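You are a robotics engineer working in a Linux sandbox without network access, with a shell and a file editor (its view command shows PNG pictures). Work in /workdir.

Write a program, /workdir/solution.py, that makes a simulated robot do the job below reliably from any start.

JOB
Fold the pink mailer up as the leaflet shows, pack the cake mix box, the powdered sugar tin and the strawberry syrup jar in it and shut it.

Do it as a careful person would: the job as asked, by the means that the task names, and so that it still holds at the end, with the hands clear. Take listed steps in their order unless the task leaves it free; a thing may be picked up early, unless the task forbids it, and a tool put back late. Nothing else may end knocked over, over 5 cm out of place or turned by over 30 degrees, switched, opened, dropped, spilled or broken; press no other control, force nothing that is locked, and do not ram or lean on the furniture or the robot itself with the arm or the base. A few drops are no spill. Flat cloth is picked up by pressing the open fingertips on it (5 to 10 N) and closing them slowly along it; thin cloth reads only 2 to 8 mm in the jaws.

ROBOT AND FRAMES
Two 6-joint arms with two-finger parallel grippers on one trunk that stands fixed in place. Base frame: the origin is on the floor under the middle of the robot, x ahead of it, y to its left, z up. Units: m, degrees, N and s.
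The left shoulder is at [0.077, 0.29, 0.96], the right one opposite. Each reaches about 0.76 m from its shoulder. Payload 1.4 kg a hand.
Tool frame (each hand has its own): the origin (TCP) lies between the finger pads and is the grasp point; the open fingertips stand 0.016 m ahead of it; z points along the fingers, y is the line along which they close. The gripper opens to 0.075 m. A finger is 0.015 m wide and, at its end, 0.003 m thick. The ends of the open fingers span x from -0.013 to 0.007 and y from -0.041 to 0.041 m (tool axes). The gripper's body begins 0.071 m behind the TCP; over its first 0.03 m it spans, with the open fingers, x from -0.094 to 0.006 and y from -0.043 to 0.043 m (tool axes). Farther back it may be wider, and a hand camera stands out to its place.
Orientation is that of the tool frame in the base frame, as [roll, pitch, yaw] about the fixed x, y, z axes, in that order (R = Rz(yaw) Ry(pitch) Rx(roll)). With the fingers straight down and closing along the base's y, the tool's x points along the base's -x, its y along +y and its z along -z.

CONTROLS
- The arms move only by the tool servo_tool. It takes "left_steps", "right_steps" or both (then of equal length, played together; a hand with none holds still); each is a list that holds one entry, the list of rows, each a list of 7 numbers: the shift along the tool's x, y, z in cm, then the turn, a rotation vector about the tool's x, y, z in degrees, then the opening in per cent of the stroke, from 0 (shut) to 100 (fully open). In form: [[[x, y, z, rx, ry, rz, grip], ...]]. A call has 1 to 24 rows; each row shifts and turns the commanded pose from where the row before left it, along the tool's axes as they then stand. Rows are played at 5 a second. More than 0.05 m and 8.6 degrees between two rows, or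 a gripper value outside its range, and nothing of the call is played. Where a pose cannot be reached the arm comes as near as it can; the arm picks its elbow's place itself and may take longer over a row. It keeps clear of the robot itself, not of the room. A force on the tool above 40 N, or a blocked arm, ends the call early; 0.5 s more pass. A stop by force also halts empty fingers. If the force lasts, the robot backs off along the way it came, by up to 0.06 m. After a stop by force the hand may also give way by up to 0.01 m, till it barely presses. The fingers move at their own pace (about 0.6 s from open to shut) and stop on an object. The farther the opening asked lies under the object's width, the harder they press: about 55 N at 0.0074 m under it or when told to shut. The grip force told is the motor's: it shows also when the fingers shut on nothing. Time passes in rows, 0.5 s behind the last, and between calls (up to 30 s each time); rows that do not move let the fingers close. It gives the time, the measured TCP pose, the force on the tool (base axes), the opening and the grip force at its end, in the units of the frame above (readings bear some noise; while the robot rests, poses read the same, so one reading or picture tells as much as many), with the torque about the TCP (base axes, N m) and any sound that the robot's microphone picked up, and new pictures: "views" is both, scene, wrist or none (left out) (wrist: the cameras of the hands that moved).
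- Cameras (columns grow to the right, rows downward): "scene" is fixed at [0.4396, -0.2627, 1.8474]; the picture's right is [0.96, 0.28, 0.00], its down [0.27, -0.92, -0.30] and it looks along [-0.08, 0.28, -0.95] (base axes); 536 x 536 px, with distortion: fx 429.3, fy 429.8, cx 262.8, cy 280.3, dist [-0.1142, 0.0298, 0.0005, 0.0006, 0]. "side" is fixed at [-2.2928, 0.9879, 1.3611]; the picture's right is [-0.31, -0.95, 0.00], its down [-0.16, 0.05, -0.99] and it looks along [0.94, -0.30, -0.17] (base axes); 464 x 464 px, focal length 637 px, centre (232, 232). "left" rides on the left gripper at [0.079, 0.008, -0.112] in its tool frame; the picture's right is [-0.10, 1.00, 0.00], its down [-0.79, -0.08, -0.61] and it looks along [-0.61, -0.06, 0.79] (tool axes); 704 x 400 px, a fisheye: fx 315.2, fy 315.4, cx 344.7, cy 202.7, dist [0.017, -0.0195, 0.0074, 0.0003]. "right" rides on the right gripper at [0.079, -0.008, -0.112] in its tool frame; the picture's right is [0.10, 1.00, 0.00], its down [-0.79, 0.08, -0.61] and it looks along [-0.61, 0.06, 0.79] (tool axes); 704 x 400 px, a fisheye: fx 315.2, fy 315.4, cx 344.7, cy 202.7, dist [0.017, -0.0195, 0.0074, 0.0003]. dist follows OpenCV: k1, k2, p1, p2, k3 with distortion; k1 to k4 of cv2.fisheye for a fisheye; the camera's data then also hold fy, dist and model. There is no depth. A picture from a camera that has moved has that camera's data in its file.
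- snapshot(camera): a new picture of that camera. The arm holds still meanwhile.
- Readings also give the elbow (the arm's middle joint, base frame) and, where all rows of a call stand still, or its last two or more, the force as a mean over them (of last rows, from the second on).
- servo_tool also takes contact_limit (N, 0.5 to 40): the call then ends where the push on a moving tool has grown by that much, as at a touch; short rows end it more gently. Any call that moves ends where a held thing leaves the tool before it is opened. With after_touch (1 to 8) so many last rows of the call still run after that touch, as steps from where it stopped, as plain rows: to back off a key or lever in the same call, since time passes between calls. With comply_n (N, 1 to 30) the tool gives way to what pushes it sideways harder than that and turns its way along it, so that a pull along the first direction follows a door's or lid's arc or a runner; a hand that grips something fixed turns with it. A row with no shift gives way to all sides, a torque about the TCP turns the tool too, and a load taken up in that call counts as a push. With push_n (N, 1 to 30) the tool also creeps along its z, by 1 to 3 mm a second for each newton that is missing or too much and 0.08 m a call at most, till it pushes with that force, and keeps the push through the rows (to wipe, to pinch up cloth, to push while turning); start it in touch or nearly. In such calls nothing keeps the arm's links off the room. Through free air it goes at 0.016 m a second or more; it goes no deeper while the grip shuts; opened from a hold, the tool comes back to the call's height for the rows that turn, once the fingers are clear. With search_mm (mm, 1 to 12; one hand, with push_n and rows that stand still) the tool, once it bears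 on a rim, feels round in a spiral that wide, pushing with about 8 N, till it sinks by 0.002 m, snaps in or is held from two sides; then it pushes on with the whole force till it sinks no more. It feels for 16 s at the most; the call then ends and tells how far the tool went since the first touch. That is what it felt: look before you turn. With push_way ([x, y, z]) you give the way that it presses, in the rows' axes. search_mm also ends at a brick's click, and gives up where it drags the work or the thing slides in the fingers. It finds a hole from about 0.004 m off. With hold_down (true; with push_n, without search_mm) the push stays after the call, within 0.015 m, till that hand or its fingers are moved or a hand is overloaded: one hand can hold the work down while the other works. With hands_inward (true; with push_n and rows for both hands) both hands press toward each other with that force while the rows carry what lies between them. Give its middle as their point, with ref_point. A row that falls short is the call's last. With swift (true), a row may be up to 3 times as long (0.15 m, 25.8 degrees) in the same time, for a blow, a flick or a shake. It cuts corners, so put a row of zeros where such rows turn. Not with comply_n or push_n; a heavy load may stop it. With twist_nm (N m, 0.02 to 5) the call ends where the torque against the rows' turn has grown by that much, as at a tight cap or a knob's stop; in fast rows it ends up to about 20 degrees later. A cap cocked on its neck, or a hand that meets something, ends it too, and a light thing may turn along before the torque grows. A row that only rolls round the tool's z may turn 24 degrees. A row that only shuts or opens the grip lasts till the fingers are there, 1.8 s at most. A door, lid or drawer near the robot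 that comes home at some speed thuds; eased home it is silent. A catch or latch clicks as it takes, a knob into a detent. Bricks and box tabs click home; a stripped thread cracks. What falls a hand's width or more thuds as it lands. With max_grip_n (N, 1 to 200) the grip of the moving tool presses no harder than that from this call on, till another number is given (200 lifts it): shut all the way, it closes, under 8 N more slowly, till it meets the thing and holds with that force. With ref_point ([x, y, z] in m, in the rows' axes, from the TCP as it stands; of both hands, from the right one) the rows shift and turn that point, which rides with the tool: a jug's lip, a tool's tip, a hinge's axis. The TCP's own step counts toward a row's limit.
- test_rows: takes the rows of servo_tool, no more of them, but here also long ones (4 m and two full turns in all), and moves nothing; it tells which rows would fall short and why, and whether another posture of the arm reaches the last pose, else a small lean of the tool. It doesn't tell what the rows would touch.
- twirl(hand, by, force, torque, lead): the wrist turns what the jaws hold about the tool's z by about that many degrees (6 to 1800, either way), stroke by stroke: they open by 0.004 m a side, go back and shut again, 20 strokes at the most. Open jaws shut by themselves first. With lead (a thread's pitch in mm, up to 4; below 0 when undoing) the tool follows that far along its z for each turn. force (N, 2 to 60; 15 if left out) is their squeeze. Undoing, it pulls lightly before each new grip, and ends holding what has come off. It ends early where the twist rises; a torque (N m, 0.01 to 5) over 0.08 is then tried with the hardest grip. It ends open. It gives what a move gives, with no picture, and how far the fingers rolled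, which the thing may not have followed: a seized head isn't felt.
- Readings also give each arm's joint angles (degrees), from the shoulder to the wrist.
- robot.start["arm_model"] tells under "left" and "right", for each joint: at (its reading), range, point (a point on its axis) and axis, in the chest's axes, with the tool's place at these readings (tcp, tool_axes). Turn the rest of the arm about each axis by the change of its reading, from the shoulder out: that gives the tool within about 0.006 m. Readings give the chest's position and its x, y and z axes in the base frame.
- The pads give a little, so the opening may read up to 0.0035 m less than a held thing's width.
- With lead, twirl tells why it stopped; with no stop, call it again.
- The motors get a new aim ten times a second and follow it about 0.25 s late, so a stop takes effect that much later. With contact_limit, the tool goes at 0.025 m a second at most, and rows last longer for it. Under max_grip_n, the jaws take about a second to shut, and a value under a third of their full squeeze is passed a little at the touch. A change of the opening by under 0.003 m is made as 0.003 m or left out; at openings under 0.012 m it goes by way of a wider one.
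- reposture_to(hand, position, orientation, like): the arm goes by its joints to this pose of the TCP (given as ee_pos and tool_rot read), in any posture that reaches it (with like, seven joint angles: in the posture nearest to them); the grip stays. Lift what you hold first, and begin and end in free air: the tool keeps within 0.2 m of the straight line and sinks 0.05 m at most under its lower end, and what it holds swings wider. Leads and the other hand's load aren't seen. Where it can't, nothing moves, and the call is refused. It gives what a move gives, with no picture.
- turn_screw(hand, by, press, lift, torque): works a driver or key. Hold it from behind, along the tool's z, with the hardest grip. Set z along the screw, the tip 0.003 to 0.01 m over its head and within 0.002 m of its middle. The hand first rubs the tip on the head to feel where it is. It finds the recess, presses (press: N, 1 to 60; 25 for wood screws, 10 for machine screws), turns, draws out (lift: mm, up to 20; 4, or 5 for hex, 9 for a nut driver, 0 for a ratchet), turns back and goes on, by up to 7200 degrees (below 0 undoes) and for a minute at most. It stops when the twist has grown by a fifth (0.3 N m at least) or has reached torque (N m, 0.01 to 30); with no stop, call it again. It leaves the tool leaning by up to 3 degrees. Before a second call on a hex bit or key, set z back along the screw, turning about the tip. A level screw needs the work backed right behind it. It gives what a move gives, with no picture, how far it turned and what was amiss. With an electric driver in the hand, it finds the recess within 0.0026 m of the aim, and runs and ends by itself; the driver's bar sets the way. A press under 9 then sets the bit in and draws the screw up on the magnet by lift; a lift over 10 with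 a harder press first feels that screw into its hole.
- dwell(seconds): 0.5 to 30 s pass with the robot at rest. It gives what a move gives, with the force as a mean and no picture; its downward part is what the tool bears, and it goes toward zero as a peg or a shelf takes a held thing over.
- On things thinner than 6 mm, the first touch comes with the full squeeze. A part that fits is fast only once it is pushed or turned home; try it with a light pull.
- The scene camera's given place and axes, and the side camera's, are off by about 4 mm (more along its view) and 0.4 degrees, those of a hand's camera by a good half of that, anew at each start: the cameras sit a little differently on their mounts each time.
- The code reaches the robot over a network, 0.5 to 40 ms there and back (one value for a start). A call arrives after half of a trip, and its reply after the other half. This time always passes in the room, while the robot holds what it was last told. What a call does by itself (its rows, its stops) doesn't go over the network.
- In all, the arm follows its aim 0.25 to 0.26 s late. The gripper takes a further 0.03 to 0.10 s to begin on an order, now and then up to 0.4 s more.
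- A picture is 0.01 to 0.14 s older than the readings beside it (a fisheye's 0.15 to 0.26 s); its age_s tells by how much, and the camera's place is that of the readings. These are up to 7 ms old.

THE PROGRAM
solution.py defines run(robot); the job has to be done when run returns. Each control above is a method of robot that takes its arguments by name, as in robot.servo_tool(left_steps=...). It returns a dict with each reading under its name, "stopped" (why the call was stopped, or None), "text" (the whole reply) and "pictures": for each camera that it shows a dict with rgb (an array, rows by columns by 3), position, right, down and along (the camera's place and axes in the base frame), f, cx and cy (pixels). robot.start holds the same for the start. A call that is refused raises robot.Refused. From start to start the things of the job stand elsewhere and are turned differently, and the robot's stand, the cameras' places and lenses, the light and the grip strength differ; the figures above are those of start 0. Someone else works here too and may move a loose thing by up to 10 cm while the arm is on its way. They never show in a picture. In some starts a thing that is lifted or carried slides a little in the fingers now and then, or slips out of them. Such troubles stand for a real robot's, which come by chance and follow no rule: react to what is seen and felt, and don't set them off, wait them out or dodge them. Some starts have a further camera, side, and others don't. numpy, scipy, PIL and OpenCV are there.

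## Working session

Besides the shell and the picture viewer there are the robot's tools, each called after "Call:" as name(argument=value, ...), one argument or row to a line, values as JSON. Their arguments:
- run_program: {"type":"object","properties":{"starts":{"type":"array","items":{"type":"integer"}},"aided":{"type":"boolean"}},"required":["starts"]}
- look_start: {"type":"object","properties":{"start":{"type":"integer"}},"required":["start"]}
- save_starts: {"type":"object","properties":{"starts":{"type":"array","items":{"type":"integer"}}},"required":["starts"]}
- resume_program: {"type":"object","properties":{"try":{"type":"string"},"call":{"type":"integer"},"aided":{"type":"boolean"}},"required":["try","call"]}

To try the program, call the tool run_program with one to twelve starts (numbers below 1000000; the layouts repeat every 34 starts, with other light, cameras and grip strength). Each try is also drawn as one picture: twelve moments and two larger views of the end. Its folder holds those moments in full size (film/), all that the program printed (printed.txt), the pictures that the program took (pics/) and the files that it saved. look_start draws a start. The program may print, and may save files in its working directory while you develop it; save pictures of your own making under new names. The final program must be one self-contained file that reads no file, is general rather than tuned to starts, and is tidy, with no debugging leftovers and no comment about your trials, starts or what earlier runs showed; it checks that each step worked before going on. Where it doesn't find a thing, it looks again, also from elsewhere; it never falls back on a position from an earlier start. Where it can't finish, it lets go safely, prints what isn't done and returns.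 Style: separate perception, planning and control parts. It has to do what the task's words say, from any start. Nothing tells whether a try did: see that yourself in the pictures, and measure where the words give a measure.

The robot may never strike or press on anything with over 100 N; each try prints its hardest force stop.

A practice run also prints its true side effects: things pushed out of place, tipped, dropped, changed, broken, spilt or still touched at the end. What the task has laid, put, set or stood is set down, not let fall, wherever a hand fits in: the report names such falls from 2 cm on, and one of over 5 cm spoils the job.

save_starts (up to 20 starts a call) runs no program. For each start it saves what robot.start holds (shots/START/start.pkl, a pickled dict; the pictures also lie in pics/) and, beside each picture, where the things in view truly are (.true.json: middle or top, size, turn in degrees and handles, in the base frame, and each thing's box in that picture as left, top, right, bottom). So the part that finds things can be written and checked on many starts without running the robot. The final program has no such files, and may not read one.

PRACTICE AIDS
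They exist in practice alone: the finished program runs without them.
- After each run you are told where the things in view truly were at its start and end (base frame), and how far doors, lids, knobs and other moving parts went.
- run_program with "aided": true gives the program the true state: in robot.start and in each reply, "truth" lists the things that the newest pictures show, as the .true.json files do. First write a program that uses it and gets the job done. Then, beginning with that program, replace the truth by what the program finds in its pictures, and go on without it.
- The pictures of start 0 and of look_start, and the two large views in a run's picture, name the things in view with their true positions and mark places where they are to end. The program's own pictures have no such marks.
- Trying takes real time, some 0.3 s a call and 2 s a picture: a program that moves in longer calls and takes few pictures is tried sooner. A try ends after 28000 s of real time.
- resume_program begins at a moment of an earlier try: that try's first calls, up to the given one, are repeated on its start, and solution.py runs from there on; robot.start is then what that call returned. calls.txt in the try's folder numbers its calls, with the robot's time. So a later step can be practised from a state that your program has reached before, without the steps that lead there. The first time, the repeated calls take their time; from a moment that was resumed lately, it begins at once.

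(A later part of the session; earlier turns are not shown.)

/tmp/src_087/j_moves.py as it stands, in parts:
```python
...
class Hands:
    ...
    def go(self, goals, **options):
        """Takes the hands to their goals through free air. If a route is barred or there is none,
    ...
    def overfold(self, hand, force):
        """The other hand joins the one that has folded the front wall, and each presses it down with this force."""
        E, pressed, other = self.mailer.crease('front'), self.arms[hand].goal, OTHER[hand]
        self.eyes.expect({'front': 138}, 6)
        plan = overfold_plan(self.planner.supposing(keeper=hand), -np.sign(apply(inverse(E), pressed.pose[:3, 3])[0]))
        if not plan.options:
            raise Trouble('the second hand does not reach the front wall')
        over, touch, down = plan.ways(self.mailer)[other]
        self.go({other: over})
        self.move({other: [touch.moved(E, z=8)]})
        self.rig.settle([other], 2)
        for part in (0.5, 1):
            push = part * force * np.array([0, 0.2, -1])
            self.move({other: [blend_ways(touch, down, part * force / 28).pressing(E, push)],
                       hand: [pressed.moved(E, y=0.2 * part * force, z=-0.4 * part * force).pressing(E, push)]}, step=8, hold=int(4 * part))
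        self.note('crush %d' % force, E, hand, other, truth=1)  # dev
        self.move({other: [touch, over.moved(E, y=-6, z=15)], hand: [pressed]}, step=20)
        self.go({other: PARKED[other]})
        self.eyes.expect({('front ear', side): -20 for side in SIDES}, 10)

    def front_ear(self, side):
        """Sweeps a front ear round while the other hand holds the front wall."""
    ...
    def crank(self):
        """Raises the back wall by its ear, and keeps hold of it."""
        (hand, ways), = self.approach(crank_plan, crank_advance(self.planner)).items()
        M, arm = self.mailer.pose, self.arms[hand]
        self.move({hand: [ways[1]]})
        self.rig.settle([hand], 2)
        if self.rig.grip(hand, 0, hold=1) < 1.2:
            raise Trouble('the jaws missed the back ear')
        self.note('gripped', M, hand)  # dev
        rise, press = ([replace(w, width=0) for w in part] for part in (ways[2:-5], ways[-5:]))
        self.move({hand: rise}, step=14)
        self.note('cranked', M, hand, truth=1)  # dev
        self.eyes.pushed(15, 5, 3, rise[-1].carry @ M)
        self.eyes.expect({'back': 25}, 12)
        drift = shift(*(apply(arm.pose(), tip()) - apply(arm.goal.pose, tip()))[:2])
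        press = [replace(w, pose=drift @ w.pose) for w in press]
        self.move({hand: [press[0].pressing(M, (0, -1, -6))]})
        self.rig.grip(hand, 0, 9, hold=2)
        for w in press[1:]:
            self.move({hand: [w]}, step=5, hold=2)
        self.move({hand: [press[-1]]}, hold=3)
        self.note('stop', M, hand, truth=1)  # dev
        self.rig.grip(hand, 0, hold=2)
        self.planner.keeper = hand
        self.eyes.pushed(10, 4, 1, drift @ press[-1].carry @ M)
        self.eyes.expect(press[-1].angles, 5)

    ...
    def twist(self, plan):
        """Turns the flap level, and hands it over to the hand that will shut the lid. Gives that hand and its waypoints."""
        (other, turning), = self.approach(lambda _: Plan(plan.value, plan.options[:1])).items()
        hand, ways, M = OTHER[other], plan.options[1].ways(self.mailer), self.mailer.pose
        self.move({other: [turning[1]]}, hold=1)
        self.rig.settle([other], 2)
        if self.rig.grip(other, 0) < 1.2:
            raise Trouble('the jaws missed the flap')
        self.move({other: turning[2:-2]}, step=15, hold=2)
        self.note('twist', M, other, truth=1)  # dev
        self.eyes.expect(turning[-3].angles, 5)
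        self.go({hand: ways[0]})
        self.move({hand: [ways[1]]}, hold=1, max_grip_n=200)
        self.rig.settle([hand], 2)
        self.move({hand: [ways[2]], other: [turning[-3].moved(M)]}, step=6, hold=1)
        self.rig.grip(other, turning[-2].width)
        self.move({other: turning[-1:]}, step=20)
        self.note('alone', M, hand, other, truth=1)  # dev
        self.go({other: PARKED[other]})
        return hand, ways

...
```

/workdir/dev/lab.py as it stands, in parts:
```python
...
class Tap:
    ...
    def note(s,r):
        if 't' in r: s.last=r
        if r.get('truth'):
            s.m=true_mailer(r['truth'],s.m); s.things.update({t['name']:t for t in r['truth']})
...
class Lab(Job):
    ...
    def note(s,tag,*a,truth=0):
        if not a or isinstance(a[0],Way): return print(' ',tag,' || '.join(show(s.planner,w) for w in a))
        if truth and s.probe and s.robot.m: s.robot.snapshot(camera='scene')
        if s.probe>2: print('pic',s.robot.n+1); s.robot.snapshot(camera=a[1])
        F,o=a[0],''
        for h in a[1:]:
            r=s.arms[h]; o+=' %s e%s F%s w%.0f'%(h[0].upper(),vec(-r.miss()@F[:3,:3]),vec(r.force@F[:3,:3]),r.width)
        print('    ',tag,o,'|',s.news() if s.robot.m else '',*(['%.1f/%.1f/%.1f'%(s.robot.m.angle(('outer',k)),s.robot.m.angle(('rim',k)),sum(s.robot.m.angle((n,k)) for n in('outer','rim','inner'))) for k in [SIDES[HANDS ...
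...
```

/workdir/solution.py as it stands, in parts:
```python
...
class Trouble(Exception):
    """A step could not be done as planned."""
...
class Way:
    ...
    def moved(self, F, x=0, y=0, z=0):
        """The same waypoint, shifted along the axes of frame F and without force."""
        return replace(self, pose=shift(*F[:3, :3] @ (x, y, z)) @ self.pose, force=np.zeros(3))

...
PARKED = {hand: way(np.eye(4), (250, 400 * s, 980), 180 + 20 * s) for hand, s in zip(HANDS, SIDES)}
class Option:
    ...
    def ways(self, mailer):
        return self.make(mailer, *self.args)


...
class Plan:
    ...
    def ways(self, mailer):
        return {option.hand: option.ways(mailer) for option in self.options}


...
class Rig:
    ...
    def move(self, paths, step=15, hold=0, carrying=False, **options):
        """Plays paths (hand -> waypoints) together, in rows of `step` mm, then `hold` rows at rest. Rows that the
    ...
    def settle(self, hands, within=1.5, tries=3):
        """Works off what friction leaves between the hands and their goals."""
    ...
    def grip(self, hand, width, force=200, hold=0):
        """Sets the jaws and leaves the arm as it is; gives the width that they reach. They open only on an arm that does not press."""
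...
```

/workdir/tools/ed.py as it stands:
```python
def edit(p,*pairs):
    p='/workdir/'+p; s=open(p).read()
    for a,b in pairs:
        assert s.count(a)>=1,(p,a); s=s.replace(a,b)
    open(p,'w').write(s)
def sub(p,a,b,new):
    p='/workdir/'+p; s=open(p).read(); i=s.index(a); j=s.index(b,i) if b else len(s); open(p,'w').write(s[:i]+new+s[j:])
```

```bash
cd /workdir; cat src/i_control.py; cat dev/lab.py; cat tools/exp
```

```text
# ---------------------------------------------------------------------------------------------
# Control
# ---------------------------------------------------------------------------------------------

STIFFNESS = np.array([80, 80, 80, 10, 10, 10.]) * 1000      # N mm for each radian
BACKLASH = np.radians([.2, .12, .07, .08, .15, .04])
FRICTION = np.radians([.39, .5, .4, .85, .72, .8])
SAG = np.radians([0, -.15, -.2, 0, 0, 0])
MAX_ROWS, ROW = 24, (49, 8.5)
MAX_DODGES, DODGE = 4, 4        # so often a path may give way to the robot's own body, by so many mm


class Stopped(Trouble):
    """A move ended before its last row."""


class Barred(Stopped):
    """A move was ended before a row that the arms could not have followed."""


def read_pose(reply, hand):
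    R = Rotation.from_euler('xyz', reply[hand + '_tool_rot'], degrees=True).as_matrix()
    return frame(R, np.array(reply[hand + '_ee_pos']) * 1000)


class Arm:
    """One arm: its readings, what it was last told, and the errors between readings and truth."""

    def __init__(self, hand, reply):
        self.hand = hand
        self.errors = np.zeros(15)          # joint offsets, shift of the base, shift and turn of the camera
        self.command = read_pose(reply, hand)
        self.sense = np.zeros(6)            # the way in which each joint last moved
        self.trim = np.zeros(6)
        self.holding = False                # while it is, the jaws are told to shut
        self.load = np.zeros((0, 3))        # points on what it carries, in the tool frame
        self.weight = 0.0
        self.astray = False                 # whether the robot's command may differ from `command`
        self.read(reply)
        self.goal = Way(self.pose(), self.width)

    @property
    def offsets(self):
        return self.errors[:6]

    @property
    def base_error(self):
        return self.errors[6:9]

    def read(self, reply):
        self.q = joints_for(self.hand, read_pose(reply, self.hand))[0]
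        self.force = np.array(reply[self.hand + '_force'])
        self.width = reply[self.hand + '_gripper_width'] * 1000
        lag = joints_for(self.hand, self.command)[0] - self.q
        self.slack = BACKLASH * np.clip(1.5 * lag / self.friction(self.q), -1, 1)

    def pose_at(self, q, errors=None):
        errors = self.errors if errors is None else errors
        return shift(*errors[6:9]) @ forward(self.hand, q + errors[:6])

    def pose(self):
        """Where the tool truly is."""
        return self.pose_at(self.q - self.slack)

    def recalibrate(self, errors):
        """Takes on a new estimate of the errors; the arm's goal stays where it truly is."""
        q = self.joints(self.goal.pose)[0]
        self.errors = errors.copy()
        self.goal = replace(self.goal, pose=self.pose_at(q))

    def joints(self, pose):
        """The readings at which the tool truly has this pose, and their room to the limits."""
        q, room = joints_for(self.hand, shift(*-self.base_error) @ pose)
        q = q - self.offsets
        return q, min(room + 3, room_of(q))

    def friction(self, q, torques=0.0):
        """How far each joint trails its command; that grows with the load that it bears."""
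        return FRICTION + 0.13 * np.abs(weight_torques(self.hand, q) - torques) / STIFFNESS

    def torques(self, q, w):
        """What the joints must add to press as the waypoint asks and to bear the load."""
        force = w.force + (0, 0, self.weight)
        return jacobian(self.hand, q + self.offsets).T @ np.r_[force, np.cross(w.pose[:3, :3] @ w.at, w.force)]

    def aim(self, w):
        """The command that leads to a waypoint, led on by the joints' friction and by the force to be applied."""
        q = self.joints(w.pose)[0]
        sense = np.clip(self.sense + (q - self.joints(self.goal.pose)[0]) / np.radians(.15), -1, 1)
        self.trim[sense * self.sense <= 0] = 0
        self.sense, self.goal = sense, w
        torques = self.torques(q, w)
        lead = sense * (self.friction(q, torques) + BACKLASH) + SAG + self.trim + torques / STIFFNESS
        return forward(self.hand, np.clip(q + lead, LOW, HIGH))

    def rows(self, target, count):
        """So many rows that take the command to the target."""
        opening = 0 if self.holding else np.clip(self.goal.width / OPEN * 100, 0, 100)
        poses = [blend(self.command, target, t) for t in np.linspace(0, 1, count + 1)]
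        steps = [inverse(a) @ b for a, b in zip(poses, poses[1:])]
        self.command = target
        return [[round(float(v), 5) for v in (*step[:3, 3] / 10, *turn_vector(step[:3, :3]), opening)] for step in steps]

    def miss(self):
        """By how much the goal's working point is missed."""
        return apply(self.goal.pose, self.goal.at) - apply(self.pose(), self.goal.at)

    def give(self):
        """By how many mm the working point sinks for each newton."""
        J = jacobian(self.hand, self.q)
        rise = J[2] + np.cross(J[3:].T, self.goal.pose[:3, :3] @ self.goal.at)[:, 2]
        return rise / STIFFNESS @ rise

    def lean_into_error(self):
        """Sets the lead of each joint that stands off its goal so that the next row takes it there."""
        error = self.joints(self.goal.pose)[0] - (self.q - self.slack)
        off = np.abs(error) > np.radians([.12, .12, .15, .25, .25, .4])
        short = off & (error * self.sense > 0.9 * np.abs(error))
        self.trim[short] += np.clip(0.8 * error[short], -.015, .015)
        self.trim[off & ~short] = 0
        self.sense[off] = np.sign(error[off])

    def memory(self):
        return self.command, self.goal, self.sense.copy(), self.trim.copy()

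    def recall(self, memory):
        self.command, self.goal, self.sense, self.trim = memory

    def restart(self, command):
        """Goes on from where the arm is, after a move that was not played to its end."""
        self.command, self.sense, self.trim = command, np.zeros(6), np.zeros(6)
        self.goal = Way(self.pose(), self.goal.width)


class Rig:
    """Moves the arms along waypoints."""

    def __init__(self, robot):
        self.robot = robot
        self.reply = robot.start
        self.arms = {hand: Arm(hand, self.reply) for hand in HANDS}
        self.clicks = 0

    def move(self, paths, step=15, hold=0, carrying=False, **options):
        """Plays paths (hand -> waypoints) together, in rows of `step` mm, then `hold` rows at rest. Rows that the
        arms could not follow are never sent: the path gives way a little there, or else the move ends before them."""
        ways = {hand: w + w[-1:] * hold for hand, w in self._divide(paths, step).items()}
        done, count, dodges = 0, len(next(iter(ways.values()))), 0
        while done < count:
            before = {hand: self.arms[hand].memory() for hand in ways}
            steps, served = self._rows(ways, done, count)
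            short = re.findall(r'(?m)^(left|right).*?\(row (\d+): (.*)', self._call('test_rows', **steps)['text'])
            if short:
                for hand, memory in before.items():
                    self.arms[hand].recall(memory)
                hand, row, cause = min(short, key=lambda s: int(s[1]))
                k, dodges = served[int(row) - 1], dodges + 1
                if dodges > MAX_DODGES:
                    count = k - 1
                else:
                    away = shift(*DODGE * self._escape(hand, {h: w[k] for h, w in ways.items()}, cause))
                    ways[hand][k:] = [replace(w, pose=away @ w.pose) for w in ways[hand][k:]]
                continue
            try:
                self._take(self._call('servo_tool', **steps, **options), paths)
                done = served[-1] + 1
            except self.robot.Refused as refusal:
                for hand, memory in before.items():
                    self.arms[hand].recall(memory)
                raise Barred(str(refusal)) from refusal
            except Stopped as stop:
                # Card that springs off a finger is told like a lost load.
                let_go = re.search(r'row (\d+).*left the tool', str(stop))
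                if carrying or not let_go:
                    raise
                done = served[np.clip(int(let_go[1]) - 1, 0, len(served) - 1)]
        if dodges > MAX_DODGES:
            raise Barred('a pose is out of reach')

    def _escape(self, hand, goals, cause):
        """The direction in which a hand's goal gains the most of the room that it lacks."""
        w, other = goals[hand], self.arms[OTHER[hand]]
        beside = [Stance(other, goals.get(other.hand, other.goal))]

        def room(by):
            stance = Stance(self.arms[hand], replace(w, pose=shift(*by) @ w.pose))
            return arms_gap([stance], beside) if 'other arm' in cause else stance.body_room() if 'body' in cause else stance.room

        return unit(np.array([room(by) - room(-by) for by in 4 * np.eye(3)]))

    def _call(self, control, **arguments):
        reply = getattr(self.robot, control)(**arguments)
        self.clicks += sum(line.count('click') for line in reply['text'].splitlines() if line.startswith('heard'))
        return reply

    def _rows(self, ways, first, count):
        """The rows of one call from waypoint `first` on, and the waypoint that each row serves."""
        rows, served = {hand: [] for hand in ways}, []
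        for k in range(first, count):
            if len(served) > MAX_ROWS - 4:
                break
            aims = {hand: self.arms[hand].aim(path[k]) for hand, path in ways.items()}
            parts = int(max(max(np.divide(apart(self.arms[hand].command, aim), ROW)) for hand, aim in aims.items())) + 1
            for hand, aim in aims.items():
                rows[hand] += self.arms[hand].rows(aim, parts)
            served += [k] * parts
        return {hand + '_steps': [r] for hand, r in rows.items()}, served

    def steer(self, hand, ways, beside, most=3.5, **options):
        """Takes a hand that works against card through the waypoints one by one, and makes up by up to
        `most` N for the height that it misses. `beside` gives the other hand's path for each waypoint."""
        arm, extra = self.arms[hand], 0.0
        for w in ways:
            self.move({hand: [replace(w, force=w.force + (0, 0, extra))], **beside(w)}, **options)
            miss = arm.miss()
            if miss[2] < -14 or np.linalg.norm(miss) > 28:
                raise Trouble('a hand is caught on something')
            extra = np.clip(extra + 0.6 * miss[2] / arm.give(), -most, most)
            self.trace(hand, [extra])  # dev

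    def _divide(self, paths, step):
        paths = {hand: [self.arms[hand].goal] + list(ways) for hand, ways in paths.items()}
        count = max(map(len, paths.values()))
        paths = {hand: ways + ways[-1:] * (count - len(ways)) for hand, ways in paths.items()}
        progress = [0]
        for k in range(count - 1):
            spans = [(*apart(w[k].pose, w[k + 1].pose), np.linalg.norm(w[k].force - w[k + 1].force)) for w in paths.values()]
            progress.append(progress[-1] + max((np.array(spans) / (step, min(0.3 * step, 6.5), 3)).max(), 1e-3))
        marks = np.linspace(0, progress[-1], int(np.ceil(progress[-1])) + 1)[1:]
        places = [(min(int(p), count - 2), p) for p in np.interp(marks, progress, range(count))]
        return {hand: [blend_ways(w[k], w[k + 1], p - k) for k, p in places] for hand, w in paths.items()}

    def _take(self, reply, hands):
        self.reply = reply
        for arm in self.arms.values():
            arm.read(reply)
        if reply['stopped'] or 'short' in reply['text']:
            for hand in hands:
                self.arms[hand].restart(read_pose(reply, hand))
                self.arms[hand].astray |= 'left the tool' not in (reply['stopped'] or '')
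            raise Stopped(reply['stopped'] or 'a pose could not be reached')

    def realign(self, hand):
        """In free air, tells an arm its command outright, if a stop has left it in doubt or the arm is far off its goal."""
        arm = self.arms[hand]
        if arm.astray or max(np.divide(apart(arm.pose(), arm.goal.pose), (15, 4))) > 1:
            print('REALIGN', hand, arm.astray, apart(arm.pose(), arm.goal.pose))  # dev
            try:
                turned = Rotation.from_matrix(arm.command[:3, :3]).as_euler('xyz', degrees=True)
                reply = self._call('reposture_to', hand=hand, position=(arm.command[:3, 3] / 1000).tolist(), orientation=turned.tolist())
            except self.robot.Refused:
                return
            arm.astray = False
            self._take(reply, [hand])

    def picture(self, hand):
        return self._call('snapshot', camera=hand)['pictures'][hand]

    def settle(self, hands, within=1.5, tries=3):
        """Works off what friction leaves between the hands and their goals."""
        for _ in range(tries):
            off = [hand for hand in hands if np.linalg.norm(self.arms[hand].miss()) > within]
            if not off:
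                return
            for hand in off:
                self.arms[hand].lean_into_error()
            self.move({hand: [self.arms[hand].goal] for hand in off}, hold=1)

    def relax(self, hand):
        """Takes the force off a hand, and then tells it to stay just where it is."""
        arm = self.arms[hand]
        if arm.goal.force.any():
            self.move({hand: [arm.goal.moved(arm.goal.pose)]})
        arm.restart(arm.command)
        self.move({hand: [arm.goal]})

    def grip(self, hand, width, force=200, hold=0):
        """Sets the jaws and leaves the arm as it is; gives the width that they reach. They open only on an arm that does not press."""
        arm = self.arms[hand]
        if width and arm.holding and (arm.goal.force.any() or apart(arm.command, read_pose(self.reply, hand))[1] > 2.2):
            self.relax(hand)
        arm.holding, arm.goal = width == 0, replace(arm.goal, width=width)
        arm.load, arm.weight = np.zeros((0, 3)), 0.0
        try:
            self.move({hand: [arm.goal]}, hold=hold, max_grip_n=force)
        except Stopped:
            self.move({hand: [arm.goal]}, hold=hold, max_grip_n=force)
        for _ in range(3):
            if self.reply[hand + '_grip_force'] > 0.5 * min(force, 40) or abs(arm.width - width) < 2.5:
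                break
            self.move({hand: [arm.goal]}, hold=1)
        if arm.holding:
            arm.goal = replace(arm.goal, width=arm.width)
        return arm.width
import sys,os,pickle,glob,time,traceback
sys.path[:0]=['/workdir/dev','/workdir/tools']
for f in sorted(glob.glob('/workdir/src/*.py')): exec(compile(open(f).read(),f,'exec'))
from PIL import Image
np.set_printoptions(precision=1,suppress=True,linewidth=190)
TN={'front wall':'front','back wall':'back','lid':'lid','front flap':'flap','flap':'flap','lid flap':'flap','tuck flap':'flap'}
for s_,n_ in((1,'right'),(-1,'left')):
    for a_,b_ in(('front ear',)*2,('back ear',)*2,('outer wall','outer'),('wall top','rim'),('inner wall','inner'),('lid wing','wing'),('wing','wing')): TN[n_+' '+a_]=(b_,s_)
def vec(v): return '('+','.join('%.0f'%x for x in v).replace('-0','0')+')'
def short(n): return n[:2] if isinstance(n,str) else 'lr'[n[1]>0]+'.'+''.join(w[:2] for w in n[0].split())
def true_mailer(things,old=None):
    T={t['name'].replace('pink mailer ',''):t for t in things}; ang=dict(old.angles) if old else {}
    for k,t in T.items():
        if 'now' in t: ang[TN[k]]=t['now']
    A=[];B=[]
    for k,v in{'front wall':(0,-66.5),'back wall':(0,66.5),'right outer wall':(108.2,0),'left outer wall':(-108.2,0),'pink mailer':(0,0)}.items():
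        if k in T: A.append(v); B.append(np.array(T[k].get('pivot',T[k]['centre'])[:2])*1000)
    if len(A)<2: return Mailer(old.pose,ang) if old else None
    A=np.array(A);B=np.array(B);a=A-A.mean(0);b=B-B.mean(0)
    th=np.degrees(np.arctan2((a[:,0]*b[:,1]-a[:,1]*b[:,0]).sum(),(a*b).sum()))
    return Mailer(frame(rz(th),[*(B.mean(0)-rz(th)[:2,:2]@A.mean(0)),740]),ang)
def describe(m): return 'M(%.0f,%.0f,%.1f) '%(*m.pose[:2,3],heading(m.pose))+' '.join('%s=%.0f'%(short(k),v) for k,v in m.angles.items() if abs(v)>1.5)
class Tap:
    """wraps robot: keeps truth, numbers calls, saves pictures with state"""
    def __init__(s,robot): s.r=robot; s.start=robot.start; s.Refused=robot.Refused; s.m=None; s.n=s.m_n=0; s.things={}; s.rig=None; s.note(robot.start)
    def note(s,r):
        if 't' in r: s.last=r
        if r.get('truth'):
            s.m=true_mailer(r['truth'],s.m); s.things.update({t['name']:t for t in r['truth']})
    def __getattr__(s,k):
        def f(**a):
            r=getattr(s.r,k)(**a); s.n+=1; s.m_n=s.n if k=='servo_tool' else s.m_n; s.note(r) if k!='test_rows' else 0
            if k=='test_rows' and 'row ' in r['text'][6:] and 'short' in r['text']: print('!?',s.last['t'],*[l[:1]+' '+l[l.find('(row'):][:85] for l in r['text'].split('\n') if 'short' in l])
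            if k!='test_rows':
                if r['stopped'] or 'short' in r['text']: print('!!',r['t'],(r['stopped'] or '').split(';')[0][11:],*[l[-75:] for l in r['text'].split('\n') if 'short' in l])
            for l in r['text'].split('\n'):
                if any(k in l.lower() for k in('sound','hear','click','thud','microph')): print('    %.1f'%s.last['t'],k[:4],l)
            return r
        return f
class LabEyes(Eyes):
    def view(s,hand,picture=None):
        picture=picture or s.rig.picture(hand); v=Eyes.view(s,hand,picture); s.count=getattr(s,'count',0)+1; v.tag='%03d%s'%(s.count,hand[0]); t=s.rig.robot
        pickle.dump((picture,s.rig.arms,hand,s.greys[hand],s.tracker.state,s.tracker.cov,t.m,t.things,s.planner.blocks),open('v_%s.pkl'%v.tag,'wb')); return v
    def tell(s,tag,views,ok,before):
        m,t=s.planner.mailer,s.rig.robot.m; o=[]; c=place_of(m.pose)-before
        sup=[(v.tag,*s.tracker.support([v])) for v in views]; o+=['%s:%d/%d'%x for x in sup if not ok or x[1]<.8*x[2] or x[2]<40]
        if np.abs(c*(1,1,2)).max()>7: o.append('c'+vec(c))
        if t:
            d=place_of(m.pose)-place_of(t.pose)
            if np.abs((d-getattr(s,'d',99))*(1,1,2)).max()>4: s.d=d; o.append('d'+vec(d))
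            e={n:m.angle(n)-t.angle(n) for n in NAMES[1:]}
            for k in SIDES: e['inner',k]+=e.pop(('rim',k))
            o+=['%s%+.0f'%(short(n),x) for n,x in e.items() if abs(x)>2.5+2*(kind(n)=='inner')]
        news=s.job.news(None if t else m)
        if o or news or not ok: print('  ',views[0].tag[:3],'' if ok else 'FAILED',*o,'|',news)
    def follow(s,views,loose=()):
        b=place_of(s.planner.mailer.pose); ok=Eyes.follow(s,views,loose); s.tell('look',views,ok,b); return ok
    def discover(s,views):
        b=place_of(s.planner.mailer.pose); ok=Eyes.discover(s,views); s.tell('discover',views,ok,b); return ok
    def find(s,block,views,*a):
        b=place_of(block.pose); q=Eyes.find(s,block,views,*a); t=[t for n,t in s.rig.robot.things.items() if block.name in n.split() and 'centre' in t]
        print('   find',block.name,views[-1].tag,'%.2f'%q,vec(np.r_[place_of(block.pose),block.pose[2,3]-740]),*['d'+vec(block.pose[:2,3]-1000*np.array(t['centre'][:2])) for t in t[:1]]); return q
class Lab(Job):
    def __init__(s,robot,run=None,call=0,stop=99,probe=True):
        sys.stdout=open('log.txt','w',buffering=1); s.robot=Tap(robot); s.stop,s.probe,s.seen,s.first,s.clock=stop,probe,[],0,time.process_time()
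        Job.__init__(s,Rig(s.robot)); s.eyes=LabEyes(s.rig,s.planner); s.eyes.job=s; s.rig.trace=lambda h,x: s.note('  x'+vec(x),s.mailer.pose,h,truth=s.probe>1)
        if run:
            t=robot.start['t']; f=min(glob.glob('/workdir/runs/%s*/st_*.pkl'%run),key=lambda f:abs(float(f.split('st_')[-1][:-4])-t))
            arms,s.robot.m,s.robot.n,s.robot.things,s.eyes.tracker,s.eyes.greys,s.eyes.count,pl,s.first,more=pickle.load(open(f,'rb')); print('resume',t,f[-13:],'step',s.first)
            s.robot.n=s.robot.m_n=call or s.robot.n; s.eyes.tracker.locked=getattr(s.eyes.tracker,'locked',set()); s.arms.update(arms); vars(s.planner).update(pl); vars(s).update(more); s.eyes.publish()
    def save(s):
        pickle.dump((s.arms,s.robot.m,s.robot.m_n,s.robot.things,s.eyes.tracker,s.eyes.greys,getattr(s.eyes,'count',0),{k:v for k,v in vars(s.planner).items() if k!='arms'},s.k,
                     {k:v for k,v in vars(s).items() if k in('home',)}),open('st_%.1f.pkl'%s.robot.last['t'],'wb'))
    def begin(s,k,step,args):
        s.k=k; s.save(); print('== %d %s%s t=%.0f call %d cpu %.0f'%(k,step.__name__,args,s.robot.last['t'],s.robot.m_n,time.process_time()-s.clock))
        if k>=s.stop: raise SystemExit
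    def attempt(s,move,*a):
        s.save(); print(' -%d'%s.robot.m_n,end=''); return Job.attempt(s,move,*a)
    def play(s):
        try: s.work(s.first)
        except SystemExit: pass
        except Exception: print(traceback.format_exc()[-900:])
        print('END t=%.0f'%s.robot.last['t'],describe(s.robot.m) if s.robot.m else '')
    def news(s,m=None):
        m=m or s.robot.m; o=[]; seen=s.seen=s.seen or {'p':0}
        if np.abs((place_of(m.pose)-seen['p'])*(1,1,2)).max()>3.5: seen['p']=place_of(m.pose); o.append('M'+vec(seen['p']))
        for n in NAMES[1:]:
            if abs(m.angle(n)-seen.get(n,0))>1.6: seen[n]=m.angle(n); o.append('%s=%.0f'%(short(n),seen[n]))
        return ' '.join(o)
    def note(s,tag,*a,truth=0):
        if not a or isinstance(a[0],Way): return print(' ',tag,' || '.join(show(s.planner,w) for w in a))
        if truth and s.probe and s.robot.m: s.robot.snapshot(camera='scene')
        if s.probe>2: print('pic',s.robot.n+1); s.robot.snapshot(camera=a[1])
        F,o=a[0],''
        for h in a[1:]:
            r=s.arms[h]; o+=' %s e%s F%s w%.0f'%(h[0].upper(),vec(-r.miss()@F[:3,:3]),vec(r.force@F[:3,:3]),r.width)
        print('    ',tag,o,'|',s.news() if s.robot.m else '',*(['%.1f/%.1f/%.1f'%(s.robot.m.angle(('outer',k)),s.robot.m.angle(('rim',k)),sum(s.robot.m.angle((n,k)) for n in('outer','rim','inner'))) for k in [SIDES[HANDS.index(a[1])]*-1]] if truth>1 and s.robot.m else []))
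def load_view(f):
    pic,arms,hand,greys,state,cov,m,things,blocks=pickle.load(open(f,'rb')); tr=Tracker(); tr.state,tr.cov=state,cov
    v=View(pic,arms[hand],arms[OTHER[hand]],np.median(greys,axis=0) if len(greys)>4 else None); v.pic=pic; v.things=things; v.blocks=blocks; return v,tr,m
def guarded(f):
    def run(robot):
        try: f(robot)
        except Exception: print(traceback.format_exc()[-700:])
    return run
def fake(x,y,yaw,angles={}):
    arms={}
    for h in HANDS:
        T=PARKED[h].pose; arms[h]=Arm(h,{h+'_tool_rot':Rotation.from_matrix(T[:3,:3]).as_euler('xyz',degrees=True),h+'_ee_pos':T[:3,3]/1000,h+'_force':[0,0,0],h+'_gripper_width':0})
    p=Planner(arms); p.mailer=Mailer(frame(rz(yaw),(x,y,740)),dict(angles)); return p
def show(p,w):
    T=inverse(p.mailer.pose)@w.pose; z=-T[:3,2]; t=np.degrees(np.arccos(z[2])); return '%s cam%.0f lean%s'%(vec(apply(T,w.at)),heading(T),vec(z[:2]/max(np.hypot(*z[:2]),1e-9)*t))
def why(p,hand,ways):
    """worst joint room, plate gap and nearest panel"""
    o=[]
    for i,w in enumerate(ways):
        st=Stance(p.arms[hand],w); q=np.degrees(p.arms[hand].joints(w.pose)[0]); m=p.mailer.bent(w.angles)
        c=st.clearance(m,p.blocks,w.touch,1); who=''
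        if c<12:
            hp=hand_points(w.width); pts=np.vstack([apply(w.pose,hp),st.true[HAND_BALLS:]]); rad=np.r_[np.zeros(len(hp)),RADII[HAND_BALLS:]]; b=(1e9,'')
            for k,(n,F) in enumerate(m.frames().items()):
                l=apply(inverse(F),pts); g=np.hypot((l[:,:2]@EDGES[k][:,:2].T+EDGES[k][:,2]).max(1).clip(0),l[:,2]-1.5)-rad
                if n in w.touch or (w.touch and F[2,2]>.99 and abs(F[2,3]-740)<10): g[:2*len(FINGER)]=1e9
                j=g.argmin(); b=min(b,(g[j],short(n)+':'+(str(hp[j].astype(int).tolist()).replace(' ','') if j<len(hp) else 'B%d'%(j-len(hp)+HAND_BALLS))))
            who='%.0f'%c+(b[1] if b[0]-3<c+.5 else 'table')
        j=np.minimum(q-np.degrees(LOW),np.degrees(HIGH)-q).argmin()
        e=('j%d=%.0f/r%.0f'%(j,q[j],st.room) if st.room<7 else 'plate%.1f'%st.ease() if st.ease()<1 else '')
        if e or who: o.append('%d[%s %s]'%(i,e,who))
    return ' '.join(o)
def why2(p,hand,ways,other):
    b=Stance(p.arms[OTHER[hand]],other); o=[]
    for i,w in enumerate(ways):
        a=Stance(p.arms[hand],w); g=np.minimum(cdist(a.read,b.read),cdist(a.true,b.true))-RADII[:,None]-RADII
        if g.min()<12: o.append('%d[%.0f %d-%d]'%(i,g.min(),*np.unravel_index(g.argmin(),g.shape)))
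    return ' '.join(o)
#!/bin/bash
# exp "ARGS of Lab" : writes a dev solution.py
cat > /workdir/solution.py <<F
import os; os.environ['OMP_NUM_THREADS']=os.environ['OPENBLAS_NUM_THREADS']='1'
import sys; sys.path.insert(0,'/workdir/dev')
from lab import *
def run(robot): Lab(robot,$1).play()
F
```

```bash
cd /workdir; cat tools/mont.py | head -20; ls runs/087_start189/pics | grep png | tail -22 | tr '\n' ' '; echo; ls runs/087_start192/pics | grep png | tail -12 | tr '\n' ' '; echo; tail -75 runs/087_start192/calls.txt | cut -c1-110 | grep -v test_rows
```

```text
import sys
from PIL import Image, ImageDraw
def mont(files,out,cols,scale=1.0,labels=None):
    ims=[Image.open(f).convert('RGB') for f in files]
    w=int(max(i.width for i in ims)*scale);h=int(max(i.height for i in ims)*scale)
    rows=(len(ims)+cols-1)//cols
    M=Image.new('RGB',(w*cols,h*rows))
    for k,i in enumerate(ims):
        i=i.resize((int(i.width*scale),int(i.height*scale)),Image.LANCZOS)
        d=ImageDraw.Draw(i); d.text((3,3),labels[k] if labels else files[k][-28:],fill=(255,255,0))
        M.paste(i,((k%cols)*w,(k//cols)*h))
    M.save(out)
if __name__=='__main__':
    mont(sys.argv[4:],sys.argv[1],int(sys.argv[2]),float(sys.argv[3]))
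762_right.png 765_right.png 787_right.png 814_right.png 819_right.png 845_right.png 868_left.png 869_right.png 872_right.png 875_right.png 895_right.png 920_right.png 924_right.png 946_right.png 961_left.png 962_right.png 968_right.png 969_left.png 990_left.png 991_right.png 994_left.png 995_right.png 
765_right.png 769_right.png 770_left.png 789_left.png 790_right.png 794_left.png 795_right.png 814_left.png 815_right.png 819_right.png 877_left.png 878_right.png 
757 727.9 s servo_tool
759 729.2 s servo_tool
761 731.0 s servo_tool
763 732.3 s servo_tool
765 735.5 s servo_tool
766 735.5 s snapshot
767 735.6 s snapshot
769 751.7 s servo_tool
770 751.7 s snapshot
772 753.2 s servo_tool
774 754.3 s servo_tool
776 759.1 s servo_tool
778 763.5 s servo_tool
780 765.0 s servo_tool
782 766.0 s servo_tool
784 766.9 s servo_tool
786 767.9 s servo_tool
788 769.4 s servo_tool
790 770.4 s servo_tool
792 771.6 s servo_tool
794 782.8 s servo_tool
796 784.9 s servo_tool
798 789.7 s servo_tool
800 794.4 s servo_tool
802 796.9 s servo_tool
804 798.4 s servo_tool
806 801.6 s servo_tool
808 803.5 s servo_tool
810 805.2 s servo_tool
812 806.6 s servo_tool
814 808.5 s servo_tool
816 810.9 s servo_tool
818 812.6 s servo_tool
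820 814.0 s servo_tool
822 815.5 s servo_tool
824 818.1 s servo_tool
826 821.7 s servo_tool
827 821.7 s snapshot
828 821.7 s snapshot
830 828.7 s servo_tool
```

```bash
cd /workdir; P=runs/087_start189/pics; Q=runs/087_start192/pics; R=runs/087_start191/pics; ls $P | grep png | sort -n | tail -12 | tr '\n' ' '; python3 tools/mont.py v/m1.png 3 0.7 $P/1019_*.png $P/1082_*.png $P/1083_*.png $Q/819_right.png $Q/877_left.png $Q/878_right.png $R/873_*.png $R/926_*.png $R/927_*.png; tools/exp "stop=99,probe=1"
```

```text
995_right.png 1015_left.png 1016_right.png 1019_right.png 1082_left.png 1083_right.png 1086_right.png 1105_left.png 1106_right.png 1109_left.png 1139_left.png 1140_right.png 
```

View /workdir/v/m1.png

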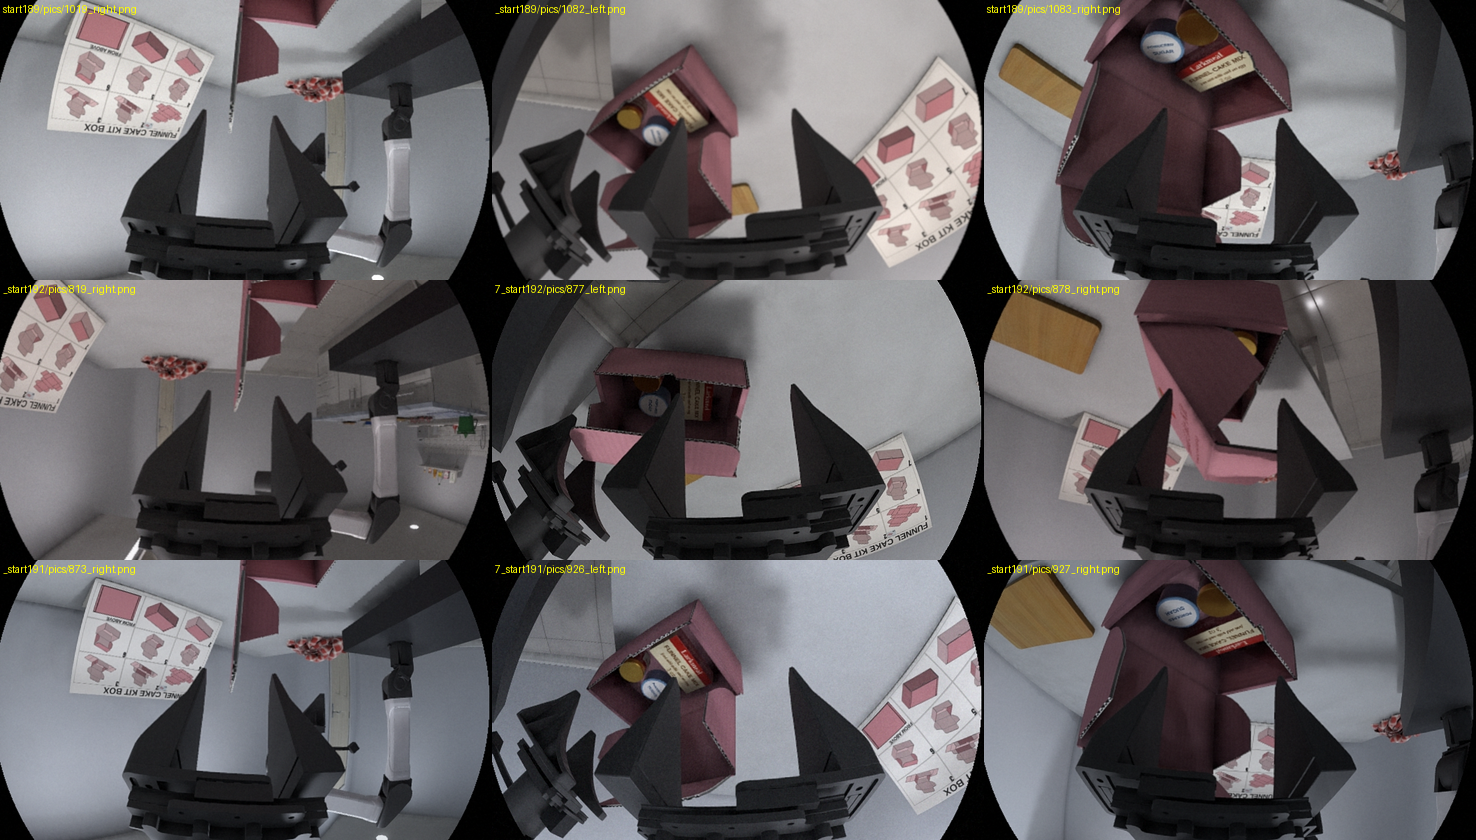

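```bash
cd /workdir; PYTHONPATH=tools python3 - <<'E'
from ed import *
edit('src/j_moves.py',
("""            raise Trouble('the jaws missed the flap')
        self.move({other: turning[2:-2]}, step=15, hold=2)
""","""            raise Trouble('the jaws missed the flap')
        self.note('gripped', M, other, truth=1)  # dev
        self.move({other: turning[2:-2]}, step=15, hold=2)
"""),
("""        self.move({hand: [ways[1]]}, hold=1, max_grip_n=200)
        self.rig.settle([hand], 2)
        self.move({hand: [ways[2]], other: [turning[-3].moved(M)]}, step=6, hold=1)
        self.rig.grip(other, turning[-2].width)
""","""        self.note('come', M, hand, other, truth=1)  # dev
        self.move({hand: [ways[1]]}, hold=1, max_grip_n=200)
        self.rig.settle([hand], 2)
        self.note('over', M, hand, other, truth=1)  # dev
        self.move({hand: [ways[2]], other: [turning[-3].moved(M)]}, step=6, hold=1)
        self.note('both', M, hand, other, truth=1)  # dev
        self.rig.grip(other, turning[-2].width)
        self.note('open', M, hand, other, truth=1)  # dev
"""),
("""        self.go({other: PARKED[other]})
        return hand, ways
""","""        self.go({other: PARKED[other]})
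        self.note('parked', M, hand, truth=1)  # dev
        return hand, ways
"""),
("""        self.rig.grip(hand, 0, hold=2)
        self.planner.keeper = hand
""","""        self.rig.grip(hand, 0, hold=2)
        self.note('held', M, hand, truth=1)  # dev
        self.planner.keeper = hand
"""))
E
cat solution.py
```

```text
import os; os.environ['OMP_NUM_THREADS']=os.environ['OPENBLAS_NUM_THREADS']='1'
import sys; sys.path.insert(0,'/workdir/dev')
from lab import *
def run(robot): Lab(robot,stop=99,probe=1).play()
```

Call:
run_program(
  starts=[189,191,192,197,210,211,217,218,213,227,228,229],
  aided=true,
)

```text
start 189: the program ran to its end; ended at 877 s after 993 calls; force stops 0; side effects: none; picture: runs/088_start189/film.png
truly, at the start (base frame, m): pink mailer middle [0.376, 0.181, 0.741], turned -23.0 degrees; cake mix box middle [0.696, -0.214, 0.766], turned 168.0 degrees; pink mailer inside top [0.378, 0.184, 0.743], turned -23.0 degrees; powdered sugar tin middle [0.733, -0.131, 0.766], turned 153.0 degrees; strawberry syrup jar middle [0.725, -0.043, 0.773], turned 165.0 degrees; pink mailer back wall middle [0.416, 0.276, 0.741], turned to -0.0 degrees (shut 90.0, open 0.0); pink mailer front wall middle [0.337, 0.086, 0.741], turned to 0.0 degrees (shut 90.0, open 0.0); pink mailer left outer wall middle [0.243, 0.237, 0.741], turned to 0.0 degrees (shut 90.0, open 0.0); pink mailer left back ear middle [0.291, 0.327, 0.741], turned to 0.0 degrees (shut 90.0, open 0.0); pink mailer right outer wall middle [0.51, 0.125, 0.741], turned to 0.0 degrees (shut 90.0, open 0.0); pink mailer left wall top middle [0.206, 0.252, 0.741], turned to 0.0 degrees (shut 90.0, open 0.0); pink mailer left front ear middle [0.212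, 0.139, 0.741], turned to -0.0 degrees (shut 90.0, open 0.0); pink mailer right back ear middle [0.54, 0.222, 0.741], turned to 0.0 degrees (shut 90.0, open 0.0); pink mailer lid middle [0.456, 0.369, 0.741], turned to 0.0 degrees (shut 90.0, open 0.0); pink mailer right front ear middle [0.461, 0.035, 0.741], turned to -0.0 degrees (shut 90.0, open 0.0); pink mailer right wall top middle [0.547, 0.109, 0.741], turned to 0.0 degrees (shut 90.0, open 0.0)
truly, at the end (base frame, m): pink mailer middle [0.39, 0.101, 0.741], turned -89.0 degrees; cake mix box middle [0.394, 0.134, 0.757], turned -177.0 degrees; pink mailer inside top [0.394, 0.101, 0.743], turned -89.0 degrees; powdered sugar tin middle [0.416, 0.065, 0.757], turned 130.0 degrees; strawberry syrup jar middle [0.355, 0.06, 0.772], turned -167.0 degrees; pink mailer left lid wing middle [0.455, 0.227, 0.88], turned to 0.1 degrees (shut 90.0, open 0.0); pink mailer left wall top middle [0.388, 0.206, 0.814], turned to 93.8 degrees (shut 90.0, open 0.0); pink mailer left outer wall middle [0.388, 0.21, 0.778], turned to 89.6 degrees (shut 90.0, open 0.0); pink mailer left inner wall middle [0.388, 0.203, 0.778], turned to 85.6 degrees (shut 90.0, open 0.0); pink mailer left back ear middle [0.425, 0.207, 0.777], turned to 89.6 degrees (shut 90.0, open 0.0); pink mailer tuck flap middle [0.46, 0.103, 0.977], turned to 0.0 degrees (shut 90.0, open 0.0); pink mailer front wall middle [0.323, 0.1, 0.778], turned to 89.1 degrees (shut 90.0, open 0.0); pink mailer lid middle [0.458, 0.103, 0.879], turned to 0.1 degrees (shut 90.0, open 0.0); pink mailer back wall middle [0.457, 0.103, 0.778], turned to 89.2 degrees (shut 90.0, open 0.0); pink mailer right lid wing middle [0.461, -0.022, 0.88], turned to 0.1 degrees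 (shut 90.0, open 0.0)
truly, parts that move: pink mailer back wall turns from 90 (shut) to 0 (open) degrees: -0 at the start, -0.1 to 92 on the way, 89.2 at the end; pink mailer front wall turns from 90 (shut) to 0 (open) degrees: 0 at the start, 0 to 153.6 on the way, 89.1 at the end; pink mailer left outer wall turns from 90 (shut) to 0 (open) degrees: 0 at the start, 0 to 90.4 on the way, 89.6 at the end; pink mailer left back ear turns from 90 (shut) to 0 (open) degrees: 0 at the start, 0 to 172 on the way, 89.6 at the end; pink mailer right outer wall turns from 90 (shut) to 0 (open) degrees: 0 at the start, -0.1 to 90.4 on the way, 89.6 at the end; pink mailer left wall top turns from 90 (shut) to 0 (open) degrees: 0 at the start, -2.7 to 98.2 on the way, 93.8 at the end; pink mailer left front ear turns from 90 (shut) to 0 (open) degrees: -0 at the start, -38.7 to 168.8 on the way, 89.6 at the end; pink mailer right back ear turns from 90 (shut) to 0 (open) degrees: 0 at the start, 0 to 169.7 on the way, 89.6 at the end

start 191: the program ran to its end; ended at 863 s after 916 calls; force stops 0; side effects: none; picture: runs/088_start191/film.png
truly, at the start (base frame, m): pink mailer middle [0.426, 0.128, 0.741], turned -39.0 degrees; cake mix box middle [0.564, -0.183, 0.766], turned 57.0 degrees; pink mailer inside top [0.428, 0.131, 0.743], turned -39.0 degrees; powdered sugar tin middle [0.628, -0.248, 0.766], turned 42.0 degrees; strawberry syrup jar middle [0.712, -0.273, 0.773], turned 54.0 degrees; pink mailer left front ear middle [0.257, 0.135, 0.741], turned to -0.0 degrees (shut 90.0, open 0.0); pink mailer front wall middle [0.361, 0.049, 0.741], turned to 0.0 degrees (shut 90.0, open 0.0); pink mailer left outer wall middle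 [0.313, 0.22, 0.741], turned to 0.0 degrees (shut 90.0, open 0.0); pink mailer left wall top middle [0.282, 0.245, 0.741], turned to 0.0 degrees (shut 90.0, open 0.0); pink mailer left inner wall middle [0.252, 0.27, 0.741], turned to 0.0 degrees (shut 90.0, open 0.0); pink mailer left back ear middle [0.385, 0.292, 0.741], turned to 0.0 degrees (shut 90.0, open 0.0); pink mailer back wall middle [0.491, 0.208, 0.741], turned to -0.0 degrees (shut 90.0, open 0.0); pink mailer right front ear middle [0.467, -0.036, 0.741], turned to -0.0 degrees (shut 90.0, open 0.0); pink mailer right outer wall middle [0.539, 0.037, 0.741], turned to 0.0 degrees (shut 90.0, open 0.0); pink mailer right wall top middle [0.569, 0.012, 0.741], turned to 0.0 degrees (shut 90.0, open 0.0); pink mailer right back ear middle [0.595, 0.122, 0.741], turned to 0.0 degrees (shut 90.0, open 0.0)
truly, at the end (base frame, m): pink mailer middle [0.385, 0.122, 0.741], turned -87.0 degrees; cake mix box middle [0.39, 0.159, 0.757], turned 4.0 degrees; pink mailer inside top [0.389, 0.122, 0.743], turned -87.0 degrees; powdered sugar tin middle [0.415, 0.091, 0.757], turned -5.0 degrees; strawberry syrup jar middle [0.358, 0.085, 0.764], turned 143.0 degrees; pink mailer left wall top middle [0.379, 0.227, 0.814], turned to 93.3 degrees (shut 90.0, open 0.0); pink mailer left front ear middle [0.343, 0.225, 0.777], turned to 89.6 degrees (shut 90.0, open 0.0); pink mailer left outer wall middle [0.379, 0.23, 0.778], turned to 89.6 degrees (shut 90.0, open 0.0); pink mailer left lid wing middle [0.381, 0.217, 0.785], turned to 93.6 degrees (shut 90.0, open 0.0); pink mailer left inner wall middle [0.38, 0.223, 0.778], turned to 86.1 degrees (shut 90.0, open 0.0); pink mailer left back ear middle [0.415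, 0.229, 0.776], turned to 89.6 degrees (shut 90.0, open 0.0); pink mailer lid middle [0.386, 0.122, 0.812], turned to 91.0 degrees (shut 90.0, open 0.0); pink mailer front wall middle [0.319, 0.118, 0.778], turned to 89.3 degrees (shut 90.0, open 0.0); pink mailer tuck flap middle [0.322, 0.118, 0.777], turned to 88.7 degrees (shut 90.0, open 0.0); dish towel middle [0.129, 0.692, 0.769], its own corners [[0.254, 0.71, 0.741], [0.104, 0.664, 0.741], [0.032, 0.575, 0.747], [0.205, 0.756, 0.786]], 16% lying open; pink mailer back wall middle [0.451, 0.126, 0.778], turned to 91.0 degrees (shut 90.0, open 0.0)
truly, parts that move: pink mailer left front ear turns from 90 (shut) to 0 (open) degrees: -0 at the start, -59.7 to 172 on the way, 89.6 at the end; pink mailer front wall turns from 90 (shut) to 0 (open) degrees: 0 at the start, 0 to 159.5 on the way, 89.3 at the end; pink mailer left outer wall turns from 90 (shut) to 0 (open) degrees: 0 at the start, 0 to 90.4 on the way, 89.6 at the end; pink mailer left wall top turns from 90 (shut) to 0 (open) degrees: 0 at the start, -2 to 98.2 on the way, 93.3 at the end; pink mailer left inner wall turns from 90 (shut) to 0 (open) degrees: 0 at the start, 0 to 108.4 on the way, 86.1 at the end; pink mailer left back ear turns from 90 (shut) to 0 (open) degrees: 0 at the start, 0 to 166.2 on the way, 89.6 at the end; pink mailer back wall turns from 90 (shut) to 0 (open) degrees: -0 at the start, -0.1 to 92 on the way, 91 at the end; pink mailer right front ear turns from 90 (shut) to 0 (open) degrees: -0 at the start, -59.7 to 166.5 on the way, 89.6 at the end

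start 192: the program ran to its end; ended at 448 s after 459 calls; force stops 1, the hardest at 51 N; side effects: none; picture: runs/088_start192/film.png
truly, at the start (base frame, m): pink mailer middle [0.404, 0.204, 0.741], turned -93.0 degrees; cake mix box middle [0.551, -0.144, 0.766], turned 13.0 degrees; pink mailer inside top [0.408, 0.204, 0.743], turned -93.0 degrees; powdered sugar tin middle [0.552, -0.235, 0.766], turned -2.0 degrees; strawberry syrup jar middle [0.596, -0.311, 0.773], turned 10.0 degrees; pink mailer right front ear middle [0.295, 0.075, 0.741], turned to -0.0 degrees (shut 90.0, open 0.0); pink mailer right outer wall middle [0.396, 0.06, 0.741], turned to 0.0 degrees (shut 90.0, open 0.0); pink mailer right wall top middle [0.394, 0.02, 0.741], turned to 0.0 degrees (shut 90.0, open 0.0); pink mailer front wall middle [0.301, 0.21, 0.741], turned to 0.0 degrees (shut 90.0, open 0.0); pink mailer right inner wall middle [0.392, -0.019, 0.741], turned to 0.0 degrees (shut 90.0, open 0.0); pink mailer right back ear middle [0.498, 0.064, 0.741], turned to 0.0 degrees (shut 90.0, open 0.0); pink mailer back wall middle [0.507, 0.199, 0.741], turned to -0.0 degrees (shut 90.0, open 0.0); pink mailer left front ear middle [0.31, 0.345, 0.741], turned to -0.0 degrees (shut 90.0, open 0.0); pink mailer left outer wall middle [0.412, 0.349, 0.741], turned to 0.0 degrees (shut 90.0, open 0.0); small goods board middle [0.566, -0.227, 0.746], turned 10.0 degrees; pink mailer right lid wing middle [0.602, 0.069, 0.741], turned to 0.0 degrees (shut 90.0, open 0.0)
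truly, at the end (base frame, m): pink mailer middle [0.384, 0.169, 0.765], turned -121.0 degrees; cake mix box middle [0.551, -0.144, 0.766], turned 13.0 degrees; pink mailer inside top [0.388, 0.167, 0.765], turned -121.0 degrees; powdered sugar tin middle [0.552, -0.235, 0.766], turned -2.0 degrees; strawberry syrup jar middle [0.596, -0.311, 0.773], turned 10.0 degrees; pink mailer front wall middle [0.342, 0.195, 0.823], turned to 90.6 degrees (shut 90.0, open 0.0); pink mailer left front ear middle [0.419, 0.269, 0.811], turned to 93.3 degrees (shut 90.0, open 0.0); pink mailer left outer wall middle [0.459, 0.294, 0.766], turned to 0.4 degrees (shut 90.0, open 0.0); pink mailer left wall top middle [0.479, 0.328, 0.766], turned to -0.1 degrees (shut 90.0, open 0.0); pink mailer left inner wall middle [0.502, 0.358, 0.777], turned to 18.1 degrees (shut 90.0, open 0.0); pink mailer right front ear middle [0.312, 0.091, 0.811], turned to 90.9 degrees (shut 90.0, open 0.0); pink mailer left back ear middle [0.522, 0.211, 0.773], turned to 86.7 degrees (shut 90.0, open 0.0); pink mailer right outer wall middle [0.31, 0.045, 0.765], turned to 0.0 degrees (shut 90.0, open 0.0); pink mailer right inner wall middle [0.273, -0.024, 0.776], turned to 18.1 degrees (shut 90.0, open 0.0); small goods board middle [0.566, -0.227, 0.746], turned 10.0 degrees; pink mailer back wall middle [0.469, 0.119, 0.743], turned to 21.9 degrees (shut 90.0, open 0.0)
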